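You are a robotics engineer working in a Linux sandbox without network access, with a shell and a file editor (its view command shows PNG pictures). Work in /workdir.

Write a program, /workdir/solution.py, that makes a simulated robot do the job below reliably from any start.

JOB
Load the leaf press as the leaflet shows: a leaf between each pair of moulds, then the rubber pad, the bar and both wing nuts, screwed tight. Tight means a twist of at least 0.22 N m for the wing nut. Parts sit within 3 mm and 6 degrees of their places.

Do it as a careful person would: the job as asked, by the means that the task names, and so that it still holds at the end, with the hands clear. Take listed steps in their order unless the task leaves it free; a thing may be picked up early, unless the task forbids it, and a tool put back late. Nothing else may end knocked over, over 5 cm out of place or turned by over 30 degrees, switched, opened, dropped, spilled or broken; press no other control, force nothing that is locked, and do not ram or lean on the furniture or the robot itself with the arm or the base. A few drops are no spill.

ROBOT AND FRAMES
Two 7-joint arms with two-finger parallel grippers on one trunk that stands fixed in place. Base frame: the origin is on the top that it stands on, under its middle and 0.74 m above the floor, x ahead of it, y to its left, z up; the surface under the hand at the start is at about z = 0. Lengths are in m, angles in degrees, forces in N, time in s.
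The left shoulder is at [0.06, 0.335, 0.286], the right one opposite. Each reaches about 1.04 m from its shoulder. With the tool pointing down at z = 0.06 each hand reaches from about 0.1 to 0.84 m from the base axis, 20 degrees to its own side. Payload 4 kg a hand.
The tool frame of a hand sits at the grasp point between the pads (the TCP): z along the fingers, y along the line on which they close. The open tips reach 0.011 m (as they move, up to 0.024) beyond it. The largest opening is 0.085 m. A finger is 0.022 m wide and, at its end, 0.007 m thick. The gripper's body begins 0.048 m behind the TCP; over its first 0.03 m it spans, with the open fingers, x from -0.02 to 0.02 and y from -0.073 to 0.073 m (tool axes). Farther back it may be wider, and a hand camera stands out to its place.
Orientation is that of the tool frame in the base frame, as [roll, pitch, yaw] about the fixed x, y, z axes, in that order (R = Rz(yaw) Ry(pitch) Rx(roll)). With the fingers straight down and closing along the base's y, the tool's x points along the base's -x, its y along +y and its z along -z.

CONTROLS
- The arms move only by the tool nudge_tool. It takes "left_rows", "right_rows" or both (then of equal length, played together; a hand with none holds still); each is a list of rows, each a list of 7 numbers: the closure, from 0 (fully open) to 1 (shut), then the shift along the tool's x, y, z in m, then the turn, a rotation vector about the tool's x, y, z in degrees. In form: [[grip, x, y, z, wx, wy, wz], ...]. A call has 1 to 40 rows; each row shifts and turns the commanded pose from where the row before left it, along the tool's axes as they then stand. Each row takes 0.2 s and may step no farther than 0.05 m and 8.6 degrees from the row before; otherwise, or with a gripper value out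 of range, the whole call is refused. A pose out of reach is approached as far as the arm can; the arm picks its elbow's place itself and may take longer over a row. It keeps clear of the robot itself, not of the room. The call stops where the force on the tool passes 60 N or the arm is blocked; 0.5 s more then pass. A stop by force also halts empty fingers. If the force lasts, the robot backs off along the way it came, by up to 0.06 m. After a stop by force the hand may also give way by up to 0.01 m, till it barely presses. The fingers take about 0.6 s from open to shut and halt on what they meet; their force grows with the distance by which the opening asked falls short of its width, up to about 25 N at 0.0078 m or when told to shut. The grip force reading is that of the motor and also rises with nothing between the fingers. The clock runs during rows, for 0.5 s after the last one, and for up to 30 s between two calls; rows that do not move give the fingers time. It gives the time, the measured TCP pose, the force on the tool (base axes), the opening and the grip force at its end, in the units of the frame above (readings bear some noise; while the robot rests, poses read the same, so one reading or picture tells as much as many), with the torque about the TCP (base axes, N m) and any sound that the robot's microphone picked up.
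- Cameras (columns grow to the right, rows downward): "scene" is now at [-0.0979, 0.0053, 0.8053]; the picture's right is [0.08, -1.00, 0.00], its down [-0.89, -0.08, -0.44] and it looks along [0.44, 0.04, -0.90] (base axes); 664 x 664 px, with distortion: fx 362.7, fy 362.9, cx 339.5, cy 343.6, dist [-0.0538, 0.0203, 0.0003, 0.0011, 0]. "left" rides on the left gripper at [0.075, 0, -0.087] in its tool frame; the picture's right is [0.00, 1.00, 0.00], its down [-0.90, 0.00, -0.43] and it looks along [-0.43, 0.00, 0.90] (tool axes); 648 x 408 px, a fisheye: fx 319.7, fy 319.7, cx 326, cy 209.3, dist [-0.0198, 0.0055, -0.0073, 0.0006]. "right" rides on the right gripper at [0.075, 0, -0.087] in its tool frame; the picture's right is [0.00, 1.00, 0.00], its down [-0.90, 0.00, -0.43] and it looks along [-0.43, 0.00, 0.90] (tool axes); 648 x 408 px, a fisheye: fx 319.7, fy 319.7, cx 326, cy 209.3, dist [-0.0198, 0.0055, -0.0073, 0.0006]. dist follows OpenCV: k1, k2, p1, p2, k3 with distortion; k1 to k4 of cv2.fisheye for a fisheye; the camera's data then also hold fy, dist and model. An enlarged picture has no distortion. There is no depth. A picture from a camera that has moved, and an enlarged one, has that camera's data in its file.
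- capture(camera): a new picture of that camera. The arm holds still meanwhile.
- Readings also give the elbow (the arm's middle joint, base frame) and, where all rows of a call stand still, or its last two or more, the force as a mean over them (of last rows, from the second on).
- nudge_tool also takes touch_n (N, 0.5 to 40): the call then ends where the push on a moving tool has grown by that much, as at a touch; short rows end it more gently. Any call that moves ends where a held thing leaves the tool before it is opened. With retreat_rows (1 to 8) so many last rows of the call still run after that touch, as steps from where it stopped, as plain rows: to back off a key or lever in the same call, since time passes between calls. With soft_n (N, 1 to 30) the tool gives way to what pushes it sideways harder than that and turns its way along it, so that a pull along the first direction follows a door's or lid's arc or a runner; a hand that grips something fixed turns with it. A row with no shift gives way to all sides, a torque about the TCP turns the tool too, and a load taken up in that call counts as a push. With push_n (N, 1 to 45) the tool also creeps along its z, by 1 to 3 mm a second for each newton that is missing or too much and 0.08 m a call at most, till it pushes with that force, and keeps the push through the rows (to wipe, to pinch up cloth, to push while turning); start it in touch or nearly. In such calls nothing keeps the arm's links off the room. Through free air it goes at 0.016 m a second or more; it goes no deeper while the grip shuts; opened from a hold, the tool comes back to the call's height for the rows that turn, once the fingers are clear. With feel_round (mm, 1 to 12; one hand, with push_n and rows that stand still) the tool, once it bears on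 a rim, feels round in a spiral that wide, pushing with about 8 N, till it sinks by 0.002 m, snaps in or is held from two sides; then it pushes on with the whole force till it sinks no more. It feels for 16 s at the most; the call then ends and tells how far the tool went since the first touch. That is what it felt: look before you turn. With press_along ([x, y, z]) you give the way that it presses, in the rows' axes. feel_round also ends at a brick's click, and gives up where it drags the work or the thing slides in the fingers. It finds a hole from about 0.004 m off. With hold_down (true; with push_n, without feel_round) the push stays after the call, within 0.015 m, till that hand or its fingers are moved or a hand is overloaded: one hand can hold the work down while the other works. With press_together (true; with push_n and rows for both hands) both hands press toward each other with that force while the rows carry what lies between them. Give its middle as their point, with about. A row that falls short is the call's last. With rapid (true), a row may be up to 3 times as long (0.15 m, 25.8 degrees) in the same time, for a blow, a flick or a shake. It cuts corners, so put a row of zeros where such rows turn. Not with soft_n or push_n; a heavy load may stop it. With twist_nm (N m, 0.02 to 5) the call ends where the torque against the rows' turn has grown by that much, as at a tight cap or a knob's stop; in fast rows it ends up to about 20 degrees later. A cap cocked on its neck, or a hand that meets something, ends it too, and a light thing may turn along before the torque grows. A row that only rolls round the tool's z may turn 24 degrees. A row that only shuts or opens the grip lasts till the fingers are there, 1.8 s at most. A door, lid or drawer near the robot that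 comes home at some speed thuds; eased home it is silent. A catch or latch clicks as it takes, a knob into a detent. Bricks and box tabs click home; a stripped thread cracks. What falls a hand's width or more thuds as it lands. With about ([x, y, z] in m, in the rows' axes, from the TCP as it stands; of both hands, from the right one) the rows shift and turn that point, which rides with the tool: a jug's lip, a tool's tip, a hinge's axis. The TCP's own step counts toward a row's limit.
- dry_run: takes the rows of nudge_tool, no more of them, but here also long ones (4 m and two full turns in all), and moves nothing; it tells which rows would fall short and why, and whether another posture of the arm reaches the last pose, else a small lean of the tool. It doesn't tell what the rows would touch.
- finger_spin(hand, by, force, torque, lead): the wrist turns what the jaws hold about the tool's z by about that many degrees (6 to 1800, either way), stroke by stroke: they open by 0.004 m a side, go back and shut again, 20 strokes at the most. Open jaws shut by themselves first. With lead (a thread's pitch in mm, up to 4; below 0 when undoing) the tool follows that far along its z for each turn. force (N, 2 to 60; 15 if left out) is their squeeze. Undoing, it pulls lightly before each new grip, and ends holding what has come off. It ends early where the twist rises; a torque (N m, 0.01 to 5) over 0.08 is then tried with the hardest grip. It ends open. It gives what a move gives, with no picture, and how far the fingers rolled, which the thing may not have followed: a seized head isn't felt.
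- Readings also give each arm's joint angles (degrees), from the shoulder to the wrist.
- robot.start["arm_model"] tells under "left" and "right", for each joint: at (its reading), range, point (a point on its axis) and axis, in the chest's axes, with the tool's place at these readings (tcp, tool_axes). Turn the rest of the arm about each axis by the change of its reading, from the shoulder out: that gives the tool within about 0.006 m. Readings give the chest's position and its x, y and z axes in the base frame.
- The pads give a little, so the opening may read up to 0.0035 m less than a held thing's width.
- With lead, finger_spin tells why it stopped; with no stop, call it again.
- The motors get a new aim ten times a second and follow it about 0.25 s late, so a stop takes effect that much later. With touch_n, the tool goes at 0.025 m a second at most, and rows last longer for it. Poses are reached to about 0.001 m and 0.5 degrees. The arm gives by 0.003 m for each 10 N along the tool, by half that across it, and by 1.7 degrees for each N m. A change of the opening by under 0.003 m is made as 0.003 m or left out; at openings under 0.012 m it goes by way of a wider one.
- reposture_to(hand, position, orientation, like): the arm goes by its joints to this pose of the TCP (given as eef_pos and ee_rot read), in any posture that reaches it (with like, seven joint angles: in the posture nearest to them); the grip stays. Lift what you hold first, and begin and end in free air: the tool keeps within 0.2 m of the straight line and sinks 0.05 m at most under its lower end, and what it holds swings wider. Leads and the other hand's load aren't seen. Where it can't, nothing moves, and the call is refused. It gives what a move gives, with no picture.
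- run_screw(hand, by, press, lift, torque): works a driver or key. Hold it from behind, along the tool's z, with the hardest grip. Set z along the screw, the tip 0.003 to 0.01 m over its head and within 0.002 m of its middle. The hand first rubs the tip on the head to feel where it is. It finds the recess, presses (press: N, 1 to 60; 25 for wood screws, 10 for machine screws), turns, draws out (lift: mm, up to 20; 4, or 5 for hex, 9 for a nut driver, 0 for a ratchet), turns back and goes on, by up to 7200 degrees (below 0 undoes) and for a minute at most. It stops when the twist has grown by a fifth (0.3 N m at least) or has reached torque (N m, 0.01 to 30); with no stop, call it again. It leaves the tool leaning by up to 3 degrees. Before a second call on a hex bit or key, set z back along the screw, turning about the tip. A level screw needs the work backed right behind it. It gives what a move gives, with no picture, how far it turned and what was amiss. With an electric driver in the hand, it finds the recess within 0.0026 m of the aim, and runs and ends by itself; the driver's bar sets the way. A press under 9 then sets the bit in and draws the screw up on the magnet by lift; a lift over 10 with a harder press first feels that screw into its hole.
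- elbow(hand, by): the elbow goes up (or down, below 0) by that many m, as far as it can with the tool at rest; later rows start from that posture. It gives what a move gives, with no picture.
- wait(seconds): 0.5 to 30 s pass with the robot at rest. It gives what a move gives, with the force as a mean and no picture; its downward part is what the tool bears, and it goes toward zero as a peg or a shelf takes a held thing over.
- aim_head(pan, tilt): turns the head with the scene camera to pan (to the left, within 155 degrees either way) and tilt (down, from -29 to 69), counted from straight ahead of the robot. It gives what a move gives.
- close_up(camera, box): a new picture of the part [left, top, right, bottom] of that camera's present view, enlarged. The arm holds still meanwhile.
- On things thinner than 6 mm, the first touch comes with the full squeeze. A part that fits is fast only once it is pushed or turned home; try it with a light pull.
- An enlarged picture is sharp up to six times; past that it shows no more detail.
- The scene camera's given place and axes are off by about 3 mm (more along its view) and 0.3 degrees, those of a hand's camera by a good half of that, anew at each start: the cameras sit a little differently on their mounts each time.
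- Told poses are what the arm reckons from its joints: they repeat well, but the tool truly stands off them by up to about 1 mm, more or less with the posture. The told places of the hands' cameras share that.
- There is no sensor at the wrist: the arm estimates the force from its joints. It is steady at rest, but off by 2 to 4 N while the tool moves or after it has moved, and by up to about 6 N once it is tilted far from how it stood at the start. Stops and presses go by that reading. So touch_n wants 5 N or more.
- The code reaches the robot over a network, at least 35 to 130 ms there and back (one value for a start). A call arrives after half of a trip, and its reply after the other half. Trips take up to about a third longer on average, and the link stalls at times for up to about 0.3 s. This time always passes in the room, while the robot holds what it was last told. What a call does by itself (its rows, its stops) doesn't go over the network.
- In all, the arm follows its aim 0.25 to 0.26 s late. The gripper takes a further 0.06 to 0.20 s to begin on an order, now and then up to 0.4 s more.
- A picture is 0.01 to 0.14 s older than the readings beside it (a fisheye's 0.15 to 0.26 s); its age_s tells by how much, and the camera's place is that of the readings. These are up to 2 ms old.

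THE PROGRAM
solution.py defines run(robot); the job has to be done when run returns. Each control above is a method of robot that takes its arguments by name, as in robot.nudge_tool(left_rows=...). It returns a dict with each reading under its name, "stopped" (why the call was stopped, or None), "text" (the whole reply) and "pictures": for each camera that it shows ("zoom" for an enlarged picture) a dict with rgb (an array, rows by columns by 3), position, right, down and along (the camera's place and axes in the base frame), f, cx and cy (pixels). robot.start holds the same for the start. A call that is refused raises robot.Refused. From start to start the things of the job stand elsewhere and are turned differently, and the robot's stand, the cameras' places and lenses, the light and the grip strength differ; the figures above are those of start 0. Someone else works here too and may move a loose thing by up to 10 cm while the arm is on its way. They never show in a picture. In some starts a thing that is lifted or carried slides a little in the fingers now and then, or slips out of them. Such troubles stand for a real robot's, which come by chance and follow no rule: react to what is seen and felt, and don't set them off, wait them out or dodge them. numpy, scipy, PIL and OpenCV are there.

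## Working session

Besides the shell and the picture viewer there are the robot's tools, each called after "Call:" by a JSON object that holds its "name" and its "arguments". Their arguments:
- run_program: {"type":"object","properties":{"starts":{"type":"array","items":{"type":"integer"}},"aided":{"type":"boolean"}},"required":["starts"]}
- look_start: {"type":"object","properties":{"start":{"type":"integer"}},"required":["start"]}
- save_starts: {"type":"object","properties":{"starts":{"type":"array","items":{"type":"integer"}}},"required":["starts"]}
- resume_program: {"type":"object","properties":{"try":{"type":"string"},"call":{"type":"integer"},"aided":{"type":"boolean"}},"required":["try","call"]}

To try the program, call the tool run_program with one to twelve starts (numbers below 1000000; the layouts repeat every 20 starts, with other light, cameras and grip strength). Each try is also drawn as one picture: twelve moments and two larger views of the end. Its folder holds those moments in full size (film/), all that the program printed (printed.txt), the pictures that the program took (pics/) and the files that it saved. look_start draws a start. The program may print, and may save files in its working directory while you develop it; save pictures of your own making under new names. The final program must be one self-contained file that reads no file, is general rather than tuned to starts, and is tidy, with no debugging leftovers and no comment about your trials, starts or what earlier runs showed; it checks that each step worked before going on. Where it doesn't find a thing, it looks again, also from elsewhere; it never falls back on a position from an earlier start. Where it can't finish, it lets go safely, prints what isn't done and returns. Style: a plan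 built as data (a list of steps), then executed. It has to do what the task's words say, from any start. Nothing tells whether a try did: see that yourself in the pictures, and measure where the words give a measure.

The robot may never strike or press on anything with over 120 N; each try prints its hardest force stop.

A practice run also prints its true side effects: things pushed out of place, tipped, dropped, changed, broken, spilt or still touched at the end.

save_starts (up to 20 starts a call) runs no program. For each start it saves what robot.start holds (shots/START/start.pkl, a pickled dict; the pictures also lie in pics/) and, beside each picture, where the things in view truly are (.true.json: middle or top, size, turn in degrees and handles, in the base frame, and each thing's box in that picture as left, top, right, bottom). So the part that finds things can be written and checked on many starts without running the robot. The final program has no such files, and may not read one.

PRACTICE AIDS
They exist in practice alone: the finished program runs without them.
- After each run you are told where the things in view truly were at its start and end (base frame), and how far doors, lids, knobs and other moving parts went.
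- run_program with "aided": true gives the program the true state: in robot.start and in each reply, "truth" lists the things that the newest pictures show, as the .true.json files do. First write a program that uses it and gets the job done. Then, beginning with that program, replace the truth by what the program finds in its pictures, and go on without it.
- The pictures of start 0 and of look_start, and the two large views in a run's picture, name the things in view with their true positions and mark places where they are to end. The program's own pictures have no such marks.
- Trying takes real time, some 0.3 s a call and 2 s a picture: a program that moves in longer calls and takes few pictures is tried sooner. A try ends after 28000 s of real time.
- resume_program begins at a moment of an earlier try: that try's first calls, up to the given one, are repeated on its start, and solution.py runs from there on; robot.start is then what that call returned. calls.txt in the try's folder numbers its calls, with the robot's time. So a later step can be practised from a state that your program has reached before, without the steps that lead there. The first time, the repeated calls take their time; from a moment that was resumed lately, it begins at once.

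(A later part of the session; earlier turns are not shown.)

Call:
{"name": "run_program", "arguments": {"starts": [50,51,52,53,54,55,56,58,59,60]}}

```text
start 50: the program ran to its end; ended at 1423 s after 884 calls; force stops 0; side effects: none; picture: runs/036_start50/film.png
truly, at the start (base frame, m): lower mould middle [0.256, 0.266, 0.011], turned -41.0 degrees; leaf blank middle [0.478, 0.403, 0.019], turned -97.0 degrees; upper mould middle [0.276, -0.211, 0.006], turned -118.0 degrees; lower mould middle [0.17, 0.364, 0.011], turned -89.0 degrees; leaf blank middle [0.471, 0.347, 0.019], turned -97.0 degrees; upper mould middle [0.263, -0.345, 0.006], turned -115.0 degrees; lower mould middle [0.359, 0.258, 0.011], turned -87.0 degrees; leaf blank middle [0.464, 0.292, 0.019], turned -97.0 degrees; upper mould middle [0.38, -0.226, 0.006], turned -86.0 degrees; lower mould middle [0.346, 0.369, 0.011], turned -77.0 degrees; leaf blank middle [0.456, 0.236, 0.019], turned -97.0 degrees; upper mould middle [0.347, -0.357, 0.006], turned 1.0 degrees; rubber pad middle [0.186, 0.024, 0.005], turned -71.0 degrees; press bar middle [0.46, -0.02, 0.008], turned -81.0 degrees; wing nut middle [0.46, -0.247, 0.01], turned -57.0 degrees; wing nut middle [0.541, -0.303, 0.012], turned 3.0 degrees
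truly, at the end (base frame, m): lower mould middle [0.339, 0.058, 0.027], turned -90.0 degrees; upper mould middle [0.339, 0.058, 0.036], turned -89.0 degrees; lower mould middle [0.338, -0.01, 0.027], turned 90.0 degrees; upper mould middle [0.338, -0.009, 0.036], turned 90.0 degrees; lower mould middle [0.338, 0.123, 0.027], turned -90.0 degrees; upper mould middle [0.338, 0.123, 0.036], turned 90.0 degrees; lower mould middle [0.339, -0.075, 0.027], turned 90.0 degrees; upper mould middle [0.338, -0.074, 0.036], turned 90.0 degrees; rubber pad middle [0.338, 0.025, 0.046], turned 90.0 degrees; press bar middle [0.338, 0.024, 0.059], turned 90.0 degrees; wing nut middle [0.338, -0.124, 0.078], turned 0.0 degrees; wing nut middle [0.338, 0.172, 0.078], turned 77.0 degrees; leaf rest middle [0.467, 0.32, 0.009], turned -97.0 degrees; green stock box middle [0.648, 0.474, 0.029], turned -88.0 degrees; leaflet middle [0.633, 0.0, 0.133], turned -89.0 degrees
The press is loaded and both wing nuts are tight.

start 51: the program ran to its end; ended at 1511 s after 893 calls; force stops 0; side effects: none; picture: runs/036_start51/film.png
truly, at the start (base frame, m): lower mould middle [0.229, 0.263, 0.011], turned -77.0 degrees; leaf blank middle [0.478, 0.363, 0.019], turned -91.0 degrees; upper mould middle [0.204, -0.155, 0.006], turned -91.0 degrees; lower mould middle [0.185, 0.363, 0.011], turned -94.0 degrees; leaf blank middle [0.477, 0.307, 0.019], turned -91.0 degrees; upper mould middle [0.212, -0.25, 0.006], turned -68.0 degrees; lower mould middle [0.359, 0.273, 0.011], turned -115.0 degrees; leaf blank middle [0.475, 0.251, 0.019], turned -91.0 degrees; upper mould middle [0.343, -0.219, 0.006], turned -67.0 degrees; lower mould middle [0.341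, 0.379, 0.011], turned -75.0 degrees; leaf blank middle [0.474, 0.195, 0.019], turned -91.0 degrees; upper mould middle [0.393, -0.298, 0.006], turned -91.0 degrees; rubber pad middle [0.203, 0.05, 0.005], turned 97.0 degrees; press bar middle [0.473, -0.037, 0.008], turned -88.0 degrees; wing nut middle [0.581, -0.23, 0.012], turned -21.0 degrees; wing nut middle [0.419, -0.355, 0.01], turned -180.0 degrees
truly, at the end (base frame, m): lower mould middle [0.339, 0.057, 0.027], turned -90.0 degrees; upper mould middle [0.339, 0.057, 0.036], turned -90.0 degrees; lower mould middle [0.338, -0.01, 0.027], turned 90.0 degrees; upper mould middle [0.338, -0.01, 0.036], turned -90.0 degrees; lower mould middle [0.338, 0.123, 0.027], turned 90.0 degrees; upper mould middle [0.338, -0.076, 0.036], turned -90.0 degrees; lower mould middle [0.338, -0.076, 0.027], turned -90.0 degrees; upper mould middle [0.339, 0.123, 0.036], turned -90.0 degrees; rubber pad middle [0.339, 0.024, 0.046], turned 90.0 degrees; press bar middle [0.337, 0.023, 0.059], turned 90.0 degrees; wing nut middle [0.338, 0.172, 0.078], turned 84.0 degrees; wing nut middle [0.338, -0.124, 0.078], turned -180.0 degrees; leaf rest middle [0.476, 0.279, 0.009], turned -91.0 degrees; green stock box middle [0.648, 0.474, 0.029], turned -88.0 degrees; leaflet middle [0.63, 0.029, 0.133], turned -89.0 degrees
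put on upper mould 2: the upper mould is no longer where it was
put on the bar: the bar does not go over both studs
The press is loaded and both wing nuts are tight.

start 52: the program ran to its end; ended at 1397 s after 773 calls; force stops 0; side effects: none; picture: runs/036_start52/film.png
truly, at the start (base frame, m): lower mould middle [0.197, 0.263, 0.011], turned -74.0 degrees; leaf blank middle [0.473, 0.387, 0.019], turned -91.0 degrees; upper mould middle [0.224, -0.204, 0.006], turned -76.0 degrees; lower mould middle [0.204, 0.354, 0.011], turned -128.0 degrees; leaf blank middle [0.472, 0.331, 0.019], turned -91.0 degrees; upper mould middle [0.266, -0.29, 0.006], turned -120.0 degrees; lower mould middle [0.378, 0.268, 0.011], turned -100.0 degrees; leaf blank middle [0.47, 0.275, 0.019], turned -91.0 degrees; upper mould middle [0.386, -0.24, 0.006], turned -85.0 degrees; lower mould middle [0.323, 0.348, 0.011], turned 101.0 degrees; leaf blank middle [0.469, 0.219, 0.019], turned -91.0 degrees; upper mould middle [0.398, -0.326, 0.006], turned -91.0 degrees; rubber pad middle [0.198, 0.032, 0.005], turned -104.0 degrees; press bar middle [0.49, -0.023, 0.008], turned -95.0 degrees; wing nut middle [0.538, -0.252, 0.01], turned -83.0 degrees; wing nut middle [0.503, -0.327, 0.012], turned 30.0 degrees
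truly, at the end (base frame, m): lower mould middle [0.337, -0.009, 0.027], turned 90.0 degrees; upper mould middle [0.339, 0.058, 0.036], turned -90.0 degrees; lower mould middle [0.339, 0.057, 0.027], turned 90.0 degrees; upper mould middle [0.337, -0.009, 0.036], turned -90.0 degrees; lower mould middle [0.338, 0.124, 0.027], turned 90.0 degrees; upper mould middle [0.337, -0.074, 0.036], turned 90.0 degrees; lower mould middle [0.338, -0.075, 0.027], turned -90.0 degrees; upper mould middle [0.339, 0.124, 0.036], turned 90.0 degrees; rubber pad middle [0.338, 0.024, 0.046], turned 90.0 degrees; press bar middle [0.338, 0.024, 0.059], turned 90.0 degrees; wing nut middle [0.338, -0.124, 0.078], turned 179.0 degrees; wing nut middle [0.338, 0.172, 0.078], turned -95.0 degrees; leaf rest middle [0.471, 0.303, 0.009], turned -91.0 degrees; green stock box middle [0.648, 0.474, 0.029], turned -88.0 degrees; leaflet middle [0.645, 0.037, 0.133], turned -89.0 degrees
The press is loaded and both wing nuts are tight.

start 53: the program ran to its end; ended at 1798 s after 1044 calls; force stops 0; side effects: none; picture: runs/036_start53/film.png
truly, at the start (base frame, m): lower mould middle [0.252, 0.174, 0.011], turned -111.0 degrees; leaf blank middle [0.483, 0.268, 0.019], turned -90.0 degrees; upper mould middle [0.214, -0.312, 0.006], turned -71.0 degrees; lower mould middle [0.175, 0.275, 0.011], turned -63.0 degrees; leaf blank middle [0.483, 0.212, 0.019], turned -90.0 degrees; upper mould middle [0.201, -0.408, 0.006], turned -110.0 degrees; lower mould middle [0.384, 0.138, 0.011], turned -108.0 degrees; leaf blank middle [0.483, 0.156, 0.019], turned -90.0 degrees; upper mould middle [0.385, -0.336, 0.006], turned -88.0 degrees; lower mould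 middle [0.353, 0.264, 0.011], turned -99.0 degrees; leaf blank middle [0.483, 0.1, 0.019], turned -90.0 degrees; upper mould middle [0.334, -0.423, 0.006], turned -84.0 degrees; rubber pad middle [0.205, -0.046, 0.005], turned -82.0 degrees; press bar middle [0.485, -0.107, 0.008], turned -89.0 degrees; wing nut middle [0.479, -0.304, 0.012], turned 5.0 degrees; wing nut middle [0.499, -0.376, 0.012], turned -20.0 degrees
truly, at the end (base frame, m): lower mould middle [0.338, -0.043, 0.027], turned 90.0 degrees; upper mould middle [0.339, -0.108, 0.036], turned -90.0 degrees; lower mould middle [0.338, -0.109, 0.027], turned 90.0 degrees; upper mould middle [0.338, -0.043, 0.036], turned 90.0 degrees; lower mould middle [0.338, 0.023, 0.027], turned -90.0 degrees; upper mould middle [0.338, 0.024, 0.036], turned 90.0 degrees; lower mould middle [0.338, -0.174, 0.027], turned 90.0 degrees; upper mould middle [0.339, -0.174, 0.036], turned 90.0 degrees; rubber pad middle [0.337, -0.075, 0.046], turned -90.0 degrees; press bar middle [0.337, -0.076, 0.059], turned -90.0 degrees; wing nut middle [0.338, -0.224, 0.078], turned -90.0 degrees; wing nut middle [0.338, 0.072, 0.078], turned 76.0 degrees; green stock box middle [0.648, 0.374, 0.029], turned -88.0 degrees; leaf rest middle [0.483, 0.184, 0.009], turned -90.0 degrees; leaflet middle [0.635, -0.119, 0.133], turned -87.0 degrees
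seat lower mould 1: the lower mould is not held as it should be
put on the bar: the bar does not go over both studs
put on the bar: the bar does not go over both studs
The press is loaded and both wing nuts are tight.

start 54: the program ran to its end; ended at 1461 s after 828 calls; force stops 0; side effects: none; picture: runs/036_start54/film.png
truly, at the start (base frame, m): lower mould middle [0.197, 0.241, 0.011], turned -113.0 degrees; leaf blank middle [0.463, 0.419, 0.019], turned -88.0 degrees; upper mould middle [0.244, -0.223, 0.006], turned -79.0 degrees; lower mould middle [0.231, 0.362, 0.011], turned 16.0 degrees; leaf blank middle [0.465, 0.363, 0.019], turned -88.0 degrees; upper mould middle [0.205, -0.313, 0.006], turned 73.0 degrees; lower mould middle [0.31, 0.261, 0.011], turned -108.0 degrees; leaf blank middle [0.467, 0.307, 0.019], turned -88.0 degrees; upper mould middle [0.345, -0.217, 0.006], turned -98.0 degrees; lower mould middle [0.333, 0.346, 0.011], turned 113.0 degrees; leaf blank middle [0.469, 0.251, 0.019], turned -88.0 degrees; upper mould middle [0.391, -0.307, 0.006], turned -116.0 degrees; rubber pad middle [0.228, 0.026, 0.005], turned -96.0 degrees; press bar middle [0.462, -0.016, 0.008], turned -81.0 degrees; wing nut middle [0.521, -0.223, 0.012], turned -52.0 degrees; wing nut middle [0.508, -0.295, 0.01], turned -73.0 degrees
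truly, at the end (base frame, m): lower mould middle [0.338, -0.009, 0.027], turned 90.0 degrees; upper mould middle [0.338, 0.057, 0.036], turned -90.0 degrees; lower mould middle [0.339, -0.075, 0.027], turned 90.0 degrees; upper mould middle [0.338, -0.009, 0.036], turned -90.0 degrees; lower mould middle [0.338, 0.057, 0.027], turned 90.0 degrees; upper mould middle [0.339, -0.076, 0.036], turned -90.0 degrees; lower mould middle [0.338, 0.123, 0.027], turned 90.0 degrees; upper mould middle [0.338, 0.123, 0.036], turned -90.0 degrees; rubber pad middle [0.338, 0.023, 0.047], turned -90.0 degrees; press bar middle [0.462, -0.016, 0.008], turned -81.0 degrees; wing nut middle [0.521, -0.223, 0.012], turned -52.0 degrees; wing nut middle [0.508, -0.295, 0.01], turned -73.0 degrees; leaf rest middle [0.466, 0.335, 0.009], turned -88.0 degrees; leaflet middle [0.642, 0.126, 0.133], turned -88.0 degrees; green stock box middle [0.648, 0.474, 0.029], turned -88.0 degrees
put on the rubber pad: the rubber pad does not go over both studs
put on the rubber pad: the rubber pad does not go over both studs
put on the rubber pad: the rubber pad does not go over both studs
put on the rubber pad: the rubber pad does not sit in its place
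put on the rubber pad: no rubber pad is to be found
put on the rubber pad: no rubber pad is to be found
Not done: put on the rubber pad; put on the bar; put on the left wing nut; run down the left wing nut; put on the right wing nut; run down the right wing nut; tighten the left wing nut; tighten the right wing nut; make sure that the left wing nut is still tight

start 55: the program ran to its end; ended at 1425 s after 840 calls; force stops 0; side effects: none; picture: runs/036_start55/film.png
truly, at the start (base frame, m): lower mould middle [0.207, 0.31, 0.011], turned -86.0 degrees; leaf blank middle [0.47, 0.418, 0.019], turned -91.0 degrees; upper mould middle [0.178, -0.158, 0.006], turned -82.0 degrees; lower mould middle [0.271, 0.455, 0.011], turned 127.0 degrees; leaf blank middle [0.469, 0.362, 0.019], turned -91.0 degrees; upper mould middle [0.22, -0.247, 0.006], turned -61.0 degrees; lower mould middle [0.358, 0.318, 0.011], turned -93.0 degrees; leaf blank middle [0.468, 0.306, 0.019], turned -91.0 degrees; upper mould middle [0.347, -0.182, 0.006], turned -103.0 degrees; lower mould middle [0.375, 0.441, 0.011], turned 38.0 degrees; leaf blank middle [0.467, 0.25, 0.019], turned -91.0 degrees; upper mould middle [0.348, -0.289, 0.006], turned -90.0 degrees; rubber pad middle [0.235, 0.049, 0.005], turned -86.0 degrees; press bar middle [0.446, 0.034, 0.008], turned -85.0 degrees; wing nut middle [0.562, -0.221, 0.01], turned -116.0 degrees; wing nut middle [0.455, -0.264, 0.012], turned -28.0 degrees
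truly, at the end (base frame, m): lower mould middle [0.338, 0.041, 0.027], turned 90.0 degrees; upper mould middle [0.338, 0.107, 0.036], turned 90.0 degrees; lower mould middle [0.338, 0.107, 0.027], turned 90.0 degrees; upper mould middle [0.338, 0.041, 0.036], turned 90.0 degrees; lower mould middle [0.339, -0.025, 0.027], turned 90.0 degrees; upper mould middle [0.337, 0.173, 0.036], turned 90.0 degrees; lower mould middle [0.338, 0.173, 0.027], turned -90.0 degrees; upper mould middle [0.339, -0.025, 0.036], turned -90.0 degrees; rubber pad middle [0.338, 0.075, 0.046], turned -90.0 degrees; press bar middle [0.338, 0.073, 0.059], turned -90.0 degrees; wing nut middle [0.338, -0.074, 0.078], turned 0.0 degrees; wing nut middle [0.338, 0.222, 0.078], turned 75.0 degrees; leaf rest middle [0.468, 0.334, 0.009], turned -91.0 degrees; leaflet middle [0.639, 0.067, 0.133], turned -92.0 degrees; green stock box middle [0.648, 0.524, 0.029], turned -88.0 degrees
put on upper mould 3: the upper mould is no longer where it was
The press is loaded and both wing nuts are tight.

start 56: the program ran to its end; ended at 1360 s after 781 calls; force stops 0; side effects: none; picture: runs/036_start56/film.png
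truly, at the start (base frame, m): lower mould middle [0.226, 0.167, 0.011], turned -52.0 degrees; leaf blank middle [0.472, 0.281, 0.019], turned -96.0 degrees; upper mould middle [0.15, -0.255, 0.006], turned -72.0 degrees; lower mould middle [0.203, 0.267, 0.011], turned -117.0 degrees; leaf blank middle [0.466, 0.225, 0.019], turned -96.0 degrees; upper mould middle [0.257, -0.341, 0.006], turned -151.0 degrees; lower mould middle [0.349, 0.148, 0.011], turned -107.0 degrees; leaf blank middle [0.461, 0.169, 0.019], turned -96.0 degrees; upper mould middle [0.36, -0.317, 0.006], turned -86.0 degrees; lower mould middle [0.355, 0.287, 0.011], turned -50.0 degrees; leaf blank middle [0.455, 0.114, 0.019], turned -96.0 degrees; upper mould middle [0.38, -0.43, 0.006], turned -76.0 degrees; rubber pad middle [0.247, -0.068, 0.005], turned -89.0 degrees; press bar middle [0.497, -0.114, 0.008], turned -91.0 degrees; wing nut middle [0.433, -0.243, 0.01], turned -66.0 degrees; wing nut middle [0.444, -0.311, 0.012], turned 24.0 degrees
truly, at the end (base frame, m): lower mould middle [0.338, -0.042, 0.027], turned -90.0 degrees; leaf blank middle [0.337, -0.176, 0.029], turned 91.0 degrees; upper mould middle [0.337, -0.11, 0.036], turned -90.0 degrees; lower mould middle [0.337, -0.109, 0.027], turned 90.0 degrees; leaf blank middle [0.338, 0.023, 0.029], turned 92.0 degrees; upper mould middle [0.339, -0.042, 0.036], turned 90.0 degrees; lower mould middle [0.338, 0.023, 0.027], turned 90.0 degrees; leaf blank middle [0.338, -0.043, 0.029], turned 90.0 degrees; upper mould middle [0.338, -0.175, 0.036], turned -90.0 degrees; lower mould middle [0.338, -0.175, 0.027], turned -90.0 degrees; leaf blank middle [0.337, -0.109, 0.029], turned 91.0 degrees; upper mould middle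 [0.338, 0.023, 0.036], turned 90.0 degrees; rubber pad middle [0.337, -0.076, 0.046], turned 90.0 degrees; press bar middle [0.338, -0.077, 0.059], turned -90.0 degrees; wing nut middle [0.338, -0.224, 0.078], turned 90.0 degrees; wing nut middle [0.338, 0.072, 0.078], turned -110.0 degrees
The press is loaded and both wing nuts are tight.

start 58: the program ran to its end; ended at 1886 s after 1059 calls; force stops 0; side effects: none; picture: runs/036_start58/film.png
truly, at the start (base frame, m): lower mould middle [0.249, 0.144, 0.011], turned 119.0 degrees; leaf blank middle [0.486, 0.254, 0.019], turned -90.0 degrees; upper mould middle [0.173, -0.287, 0.006], turned -80.0 degrees; lower mould middle [0.138, 0.24, 0.011], turned -83.0 degrees; leaf blank middle [0.486, 0.198, 0.019], turned -90.0 degrees; upper mould middle [0.268, -0.363, 0.006], turned -87.0 degrees; lower mould middle [0.37, 0.176, 0.011], turned -86.0 degrees; leaf blank middle [0.486, 0.142, 0.019], turned -90.0 degrees; upper mould middle [0.382, -0.315, 0.006], turned -74.0 degrees; lower mould middle [0.385, 0.293, 0.011], turned -66.0 degrees; leaf blank middle [0.487, 0.086, 0.019], turned -90.0 degrees; upper mould middle [0.319, -0.452, 0.006], turned -8.0 degrees; rubber pad middle [0.229, -0.077, 0.005], turned -85.0 degrees; press bar middle [0.491, -0.157, 0.008], turned -93.0 degrees; wing nut middle [0.388, -0.446, 0.01], turned -108.0 degrees; wing nut middle [0.576, -0.34, 0.012], turned 40.0 degrees
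truly, at the end (base frame, m): lower mould middle [0.339, -0.174, 0.027], turned 90.0 degrees; upper mould middle [0.339, -0.11, 0.036], turned -90.0 degrees; lower mould middle [0.339, -0.11, 0.027], turned 90.0 degrees; upper mould middle [0.339, -0.044, 0.036], turned -90.0 degrees; lower mould middle [0.338, 0.023, 0.027], turned -90.0 degrees; upper mould middle [0.338, 0.023, 0.036], turned 90.0 degrees; lower mould middle [0.339, -0.044, 0.027], turned -90.0 degrees; upper mould middle [0.339, -0.174, 0.036], turned 90.0 degrees; rubber pad middle [0.339, -0.076, 0.046], turned 90.0 degrees; press bar middle [0.339, -0.077, 0.059], turned -90.0 degrees; wing nut middle [0.338, -0.224, 0.078], turned -130.0 degrees; wing nut middle [0.338, 0.072, 0.078], turned 0.0 degrees; green stock box middle [0.648, 0.374, 0.029], turned -88.0 degrees; leaf rest middle [0.486, 0.17, 0.009], turned -90.0 degrees
seat lower mould 1: the lower mould is no longer where it was
put on the bar: the bar does not go over both studs
run down the right wing nut: the wing nut does not run on the thread
tighten the right wing nut: the wing nut is not on its stud
run down the right wing nut: the wing nut is not on its stud
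run down the right wing nut: the wing nut is not on its stud
run down the right wing nut: the wing nut is not on its stud
run down the right wing nut: the wing nut is not on its stud
run down the right wing nut: the wing nut is not on its stud
Not done: run down the right wing nut; tighten the right wing nut; make sure that the left wing nut is still tight

start 59: the program ran to its end; ended at 1551 s after 923 calls; force stops 0; side effects: none; picture: runs/036_start59/film.png
truly, at the start (base frame, m): lower mould middle [0.143, 0.089, 0.011], turned -89.0 degrees; leaf blank middle [0.483, 0.268, 0.019], turned -90.0 degrees; upper mould middle [0.207, -0.328, 0.006], turned -65.0 degrees; lower mould middle [0.145, 0.172, 0.011], turned -71.0 degrees; leaf blank middle [0.483, 0.212, 0.019], turned -90.0 degrees; upper mould middle [0.183, -0.417, 0.006], turned -94.0 degrees; lower mould middle [0.393, 0.177, 0.011], turned -84.0 degrees; leaf blank middle [0.483, 0.156, 0.019], turned -90.0 degrees; upper mould middle [0.343, -0.32, 0.006], turned -87.0 degrees; lower mould middle [0.276, 0.199, 0.011], turned -93.0 degrees; leaf blank middle [0.483, 0.1, 0.019], turned -90.0 degrees; upper mould middle [0.323, -0.449, 0.006], turned -70.0 degrees; rubber pad middle [0.247, -0.103, 0.005], turned -89.0 degrees; press bar middle [0.466, -0.132, 0.008], turned -89.0 degrees; wing nut middle [0.504, -0.356, 0.01], turned 174.0 degrees; wing nut middle [0.424, -0.502, 0.01], turned -111.0 degrees
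truly, at the end (base frame, m): lower mould middle [0.338, -0.175, 0.027], turned -90.0 degrees; upper mould middle [0.339, -0.043, 0.036], turned -90.0 degrees; lower mould middle [0.338, -0.108, 0.027], turned 90.0 degrees; upper mould middle [0.339, -0.108, 0.036], turned -90.0 degrees; lower mould middle [0.338, 0.023, 0.027], turned -90.0 degrees; upper mould middle [0.338, -0.175, 0.036], turned -90.0 degrees; lower mould middle [0.339, -0.043, 0.027], turned 90.0 degrees; upper mould middle [0.338, 0.023, 0.036], turned 90.0 degrees; rubber pad middle [0.337, -0.075, 0.046], turned 90.0 degrees; press bar middle [0.339, -0.077, 0.059], turned -90.0 degrees; wing nut middle [0.338, -0.224, 0.078], turned -90.0 degrees; wing nut middle [0.338, 0.072, 0.078], turned -106.0 degrees; green stock box middle [0.648, 0.374, 0.029], turned -88.0 degrees; leaf rest middle [0.483, 0.184, 0.009], turned -90.0 degrees
seat lower mould 3: the lower mould is no longer where it was
seat lower mould 3: the lower mould is not held as it should be
seat lower mould 3: the lower mould is no longer where it was
put on the right wing nut: the wing nut is not held as it should be
The press is loaded and both wing nuts are tight.

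start 60: the program ran to its end; ended at 1197 s after 634 calls; force stops 0; side effects: none; picture: runs/036_start60/film.png
truly, at the start (base frame, m): lower mould middle [0.224, 0.271, 0.011], turned -52.0 degrees; leaf blank middle [0.488, 0.383, 0.019], turned -89.0 degrees; upper mould middle [0.229, -0.201, 0.006], turned -118.0 degrees; lower mould middle [0.215, 0.387, 0.011], turned -84.0 degrees; leaf blank middle [0.488, 0.327, 0.019], turned -89.0 degrees; upper mould middle [0.206, -0.334, 0.006], turned -117.0 degrees; lower mould middle [0.409, 0.244, 0.011], turned 3.0 degrees; leaf blank middle [0.489, 0.271, 0.019], turned -89.0 degrees; upper mould middle [0.411, -0.197, 0.006], turned 178.0 degrees; lower mould middle [0.347, 0.387, 0.011], turned -85.0 degrees; leaf blank middle [0.489, 0.215, 0.019], turned -89.0 degrees; upper mould middle [0.355, -0.298, 0.006], turned -96.0 degrees; rubber pad middle [0.185, 0.028, 0.005], turned -104.0 degrees; press bar middle [0.494, -0.012, 0.008], turned -88.0 degrees; wing nut middle [0.516, -0.23, 0.012], turned -37.0 degrees; wing nut middle [0.44, -0.359, 0.01], turned 61.0 degrees
truly, at the end (base frame, m): lower mould middle [0.338, 0.057, 0.027], turned -90.0 degrees; upper mould middle [0.338, 0.057, 0.036], turned 90.0 degrees; lower mould middle [0.338, -0.01, 0.027], turned 90.0 degrees; upper mould middle [0.338, -0.01, 0.036], turned -90.0 degrees; lower mould middle [0.338, 0.123, 0.027], turned -90.0 degrees; upper mould middle [0.337, 0.123, 0.036], turned -90.0 degrees; lower mould middle [0.338, -0.074, 0.027], turned -90.0 degrees; upper mould middle [0.338, -0.074, 0.036], turned 90.0 degrees; rubber pad middle [0.3, 0.019, 0.047], turned -75.0 degrees; press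 bar middle [0.494, -0.012, 0.008], turned -88.0 degrees; wing nut middle [0.516, -0.23, 0.012], turned -37.0 degrees; wing nut middle [0.44, -0.359, 0.01], turned 61.0 degrees; leaf rest middle [0.489, 0.299, 0.009], turned -89.0 degrees; green stock box middle [0.648, 0.474, 0.029], turned -88.0 degrees; leaflet middle [0.642, 0.024, 0.133], turned -90.0 degrees
put on the rubber pad: the rubber pad sticks on the studs
put on the rubber pad: the left hand was stopped on its way
put on the rubber pad: no rubber pad is to be found
put on the rubber pad: no rubber pad is to be found
put on the rubber pad: no rubber pad is to be found
put on the rubber pad: no rubber pad is to be found
Not done: put on the rubber pad; put on the bar; put on the left wing nut; run down the left wing nut; put on the right wing nut; run down the right wing nut; tighten the left wing nut; tighten the right wing nut; make sure that the left wing nut is still tight
```

```bash
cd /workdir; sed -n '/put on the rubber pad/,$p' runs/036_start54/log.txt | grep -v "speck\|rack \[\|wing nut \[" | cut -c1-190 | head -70
```

```text
361 put on the rubber pad
361   left grip 40 lean 12 cost 1.6 [230.2 25.3 0.0 | 83.9 t0.0]
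369   sighted [0.2 1.4 0.0 | -0.2 t0.0] 0.95
374   sighted [0.0 0.3 0.0 | 0.0 t0.0] 0.95
384   in hand [-4.6 -1.2 1.1 | 0.3 t1.6] [-0.    1.55  0.33] 0.72 [1.2 -0.4 -1.1 | -0.7 t0.0] 0.39
393   in hand [0.5 -0.2 1.0 | -0.2 t1.3] [ 0.01  1.34 -0.19] 0.67 [1.5 0.8 -2.2 | 0.0 t0.0] 0.35
398   in hand [-1.7 1.3 3.6 | 0.5 t0.9] [-0.01 -0.86  0.5 ] 0.71 [-0.5 -0.0 -0.2 | 0.0 t0.0] 0.68
405   in hand [0.6 -0.3 1.5 | -0.1 t0.8] [ 0.    0.84 -0.14] 0.67 [0.6 1.0 -0.8 | 0.5 t0.0] 0.29
410   in hand [-0.1 0.1 -0.9 | 0.0 t0.0] [ 0.   -0.01  0.  ] 0.70 [-0.8 0.0 0.1 | -0.3 t0.0] 0.61
420   in hand [-0.6 0.3 -0.2 | 0.3 t1.8] [-0.    1.81  0.33] 0.63 [-0.5 0.3 1.6 | 0.2 t0.0] 0.40
425   in hand [0.6 1.1 5.2 | -0.3 t2.3] [-0.01 -2.28 -0.3 ] 0.74 [0.1 0.4 -1.0 | -0.1 t0.0] 0.58
435   in hand [2.4 0.7 -5.9 | -0.1 t0.2] [ 0.    0.22 -0.07] 0.68 [-0.7 0.6 -0.8 | 0.5 t0.0] 0.37
437 !! put on the rubber pad: the rubber pad does not go over both studs
453   put down [0.54 0.19 1.17]
467   rubber pad [231.2 26.6 0.0 | 84.2 t0.0]
467   bar [468.7 -15.4 0.0 | 99.0 t0.0]
467 put on the rubber pad
467   left grip 40 lean 12 cost 1.6 [231.2 26.6 0.0 | 84.2 t0.0]
470   sighted [0.7 1.2 0.0 | -0.4 t0.0] 0.95
478   sighted [0.0 -0.0 0.0 | 0.0 t0.0] 0.94
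488   in hand [-5.1 -1.1 1.4 | 0.4 t1.6] [-0.    1.56  0.41] 0.70 [0.8 -0.3 -0.8 | -0.6 t0.0] 0.35
498   in hand [-0.2 -0.2 1.2 | -0.0 t1.9] [ 0.01  1.86 -0.02] 0.60 [0.8 0.4 -1.9 | -0.4 t0.0] 0.47
503   in hand [-0.6 0.4 -2.9 | -0.1 t1.1] [ 0.01  1.09 -0.1 ] 0.73 [1.3 0.3 -1.8 | -0.3 t0.0] 0.70
509   in hand [0.6 -0.5 3.5 | 0.1 t2.2] [0.01 2.24 0.08] 0.63 [1.0 0.5 -0.3 | -0.4 t0.0] 0.53
514   in hand [-1.4 2.5 2.6 | 0.4 t1.5] [-0.02 -1.48  0.38] 0.80 [0.5 0.9 -1.7 | -0.3 t0.0] 0.59
519   in hand [5.0 -0.4 -3.9 | -0.8 t0.6] [ 0.01  0.59 -0.78] 0.69 [1.5 0.5 -0.9 | -0.5 t0.0] 0.52
524   in hand [-0.7 1.1 3.5 | 0.3 t1.1] [-0.   -1.13  0.32] 0.79 [-1.3 0.3 0.8 | 0.0 t0.0] 0.59
531   in hand [0.9 0.0 0.6 | 0.0 t1.4] [-0.01 -1.41  0.01] 0.66 [-0.6 -0.3 -1.1 | -0.1 t0.0] 0.53
533 !! put on the rubber pad: the rubber pad does not go over both studs
545   put down [ 0.4  -0.47  4.7 ]
559   rubber pad [234.1 28.2 0.0 | 83.2 t0.0]
559   bar [468.7 -15.5 0.0 | 99.0 t0.0]
559 put on the rubber pad
559   left grip 40 lean 12 cost 1.6 [234.1 28.2 0.0 | 83.2 t0.0]
562   sighted [-0.3 1.7 0.0 | 0.3 t0.0] 0.90
567   sighted [0.0 -0.3 0.0 | 0.0 t0.0] 0.96
577   in hand [-4.3 -1.2 1.0 | 0.3 t1.4] [0.   1.45 0.25] 0.71 [-0.4 -0.4 0.6 | -0.7 t0.0] 0.58
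586   in hand [0.3 -0.3 1.6 | -0.2 t0.7] [ 0.01  0.72 -0.2 ] 0.65 [2.4 0.5 -1.9 | -0.1 t0.0] 0.34
591   in hand [0.1 0.1 -0.6 | -0.0 t0.2] [ 0.   -0.17 -0.01] 0.73 [-0.2 0.1 -0.8 | 0.0 t0.0] 0.69
597   in hand [-0.8 0.2 -0.1 | 0.1 t1.8] [0.01 1.82 0.15] 0.64 [-0.3 1.1 1.3 | 0.7 t0.0] 0.32
602   in hand [-1.5 0.8 -4.5 | -0.3 t2.0] [-0.01 -2.02 -0.28] 0.72 [-0.5 -0.1 -0.4 | -0.1 t0.0] 0.60
612   in hand [5.2 0.8 3.6 | -0.3 t0.7] [ 0.01  0.69 -0.3 ] 0.63 [-0.6 0.1 0.7 | -0.1 t0.0] 0.58
617   in hand [0.0 1.6 6.3 | 0.7 t2.4] [ 0.01 -2.43  0.67] 0.70 [-0.5 0.1 0.0 | 0.1 t0.0] 0.63
627   in hand [0.2 -0.8 -2.7 | -0.6 t5.0] [-0.04 -5.03 -0.62] 0.54 [1.8 -0.9 -3.3 | -1.6 t0.0] 0.31
629 !! put on the rubber pad: the rubber pad does not go over both studs
645   put down [-0.02  0.11  3.48]
659   rubber pad [236.2 28.6 0.0 | 82.9 t0.0]
659   bar [468.7 -15.5 0.0 | 99.0 t0.0]
659 put on the rubber pad
659   left grip 40 lean 12 cost 1.6 [236.2 28.6 0.0 | 82.9 t0.0]
662   sighted [0.1 1.5 0.0 | 0.1 t0.0] 0.93
666   sighted [0.0 0.1 0.0 | -0.1 t0.0] 0.95
676   in hand [-1.0 0.6 0.2 | -0.1 t0.5] [-0.    0.52 -0.12] 0.69 [-0.1 0.1 0.7 | -0.6 t0.0] 0.64
681   in hand [0.6 0.1 0.5 | -0.1 t0.3] [ 0.   -0.28 -0.1 ] 0.61 [0.3 0.0 0.1 | -0.1 t0.0] 0.58
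682   lowered True [ 0.    0.2  21.76] [1.4, -1.6, 1.2]
683   felt stopped in row 2 (left hand): it sank and bears again, or is held from two sides; the commanded pose is now the measured one [-1.5  -1.2   0.66] [1.0, -0.9, -0.8]
690   placed [4.3 0.1 -2.4 | 0.2 t0.0] corner -2.4 0.71
690 !! put on the rubber pad: the rubber pad does not sit in its place
707   rubber pad
707   bar [468.7 -15.4 0.0 | 99.0 t0.0]
707 put on the rubber pad
756 !! put on the rubber pad: no rubber pad is to be found
771   rubber pad
771   bar [468.7 -15.4 0.0 | 99.0 t0.0]
771 put on the rubber pad
820 !! put on the rubber pad: no rubber pad is to be found
828 !! Not done: put on the rubber pad; put on the bar; put on the left wing nut; run down the left wing nut; put on the right wing nut; run down the right wing nut; tighten the left wing nu
```

```bash
cd /workdir && sed -n '/put on the rubber pad/,$p' runs/036_start60/log.txt | grep -v "speck\|rack \[\|wing nut \[" | cut -c1-250 | head -30
```

```text
317 put on the rubber pad
317   left grip 40 lean 12 cost 1.7 [182.2 26.7 0.0 | 76.5 t0.0]
326   sighted [0.9 -3.1 0.0 | 0.1 t0.0] 0.93
332   sighted [0.0 -0.1 0.0 | -0.1 t0.0] 0.98
342   in hand [2.0 1.4 4.1 | 0.1 t1.7] [ 0.   -1.66  0.14] 0.72 [2.5 -0.2 -1.1 | -0.8 t0.0] 0.63
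350   in hand [-0.2 -1.2 -6.3 | -0.5 t3.0] [-0.02 -2.97 -0.53] 0.53 [2.1 -0.7 -3.5 | -1.0 t0.0] 0.27
351   lowered True [ 0.    0.4  29.15] [0.1, 0.1, -0.8]
352   felt stopped in row 2 (left hand): it sank and bears again, or is held from two sides; the commanded pose is now the measured one [-0.9  -0.9  19.05] [0.3, -0.5, -0.1]
353   lowered True [-0.9  -0.8  18.95] [0.5, -0.4, -1.1]
354   felt stopped in row 2 (left hand): it sank and bears again, or is held from two sides; the commanded pose is now the measured one [-3.1  -1.5  15.55] [-0.7, 2.3, 2.8]
355   lowered True [-2.9  -1.5  15.55] [-0.4, 1.4, 2.3]
356   felt None [-10.2   -2.8   15.25] [-2.5, -1.7, 5.3]
356 !! put on the rubber pad: the rubber pad sticks on the studs
364   stopped: stopped in row 6 (left hand): the held thing left the tool; the commanded pose is now the measured one
364 !! put on the rubber pad: the left hand was stopped on its way
381   rubber pad
381   bar [481.9 -13.8 0.0 | 91.7 t0.0]
381 put on the rubber pad
430 !! put on the rubber pad: no rubber pad is to be found
445   rubber pad
445   bar [481.8 -13.8 0.0 | 91.7 t0.0]
445 put on the rubber pad
494 !! put on the rubber pad: no rubber pad is to be found
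509   rubber pad
509   bar [481.9 -13.8 0.0 | 91.7 t0.0]
509 put on the rubber pad
560 !! put on the rubber pad: no rubber pad is to be found
575   rubber pad
575   bar [481.9 -13.9 0.0 | 91.7 t0.0]
575 put on the rubber pad
```

```bash
cd /workdir && wc -l dev/src/* && ls runs | tail -15
```

```text
  163 dev/src/a_geometry.py
  191 dev/src/b_parts.py
  201 dev/src/c_vision.py
  143 dev/src/d_find.py
  205 dev/src/e_arm.py
  167 dev/src/f_planner.py
  221 dev/src/g_bench.py
  276 dev/src/h_handling.py
  302 dev/src/i_steps.py
   64 dev/src/j_plan.py
 1933 total
031_start40
032_start40
033_start49
034_start49
035_start49
036_start50
036_start51
036_start52
036_start53
036_start54
036_start55
036_start56
036_start58
036_start59
036_start60
```

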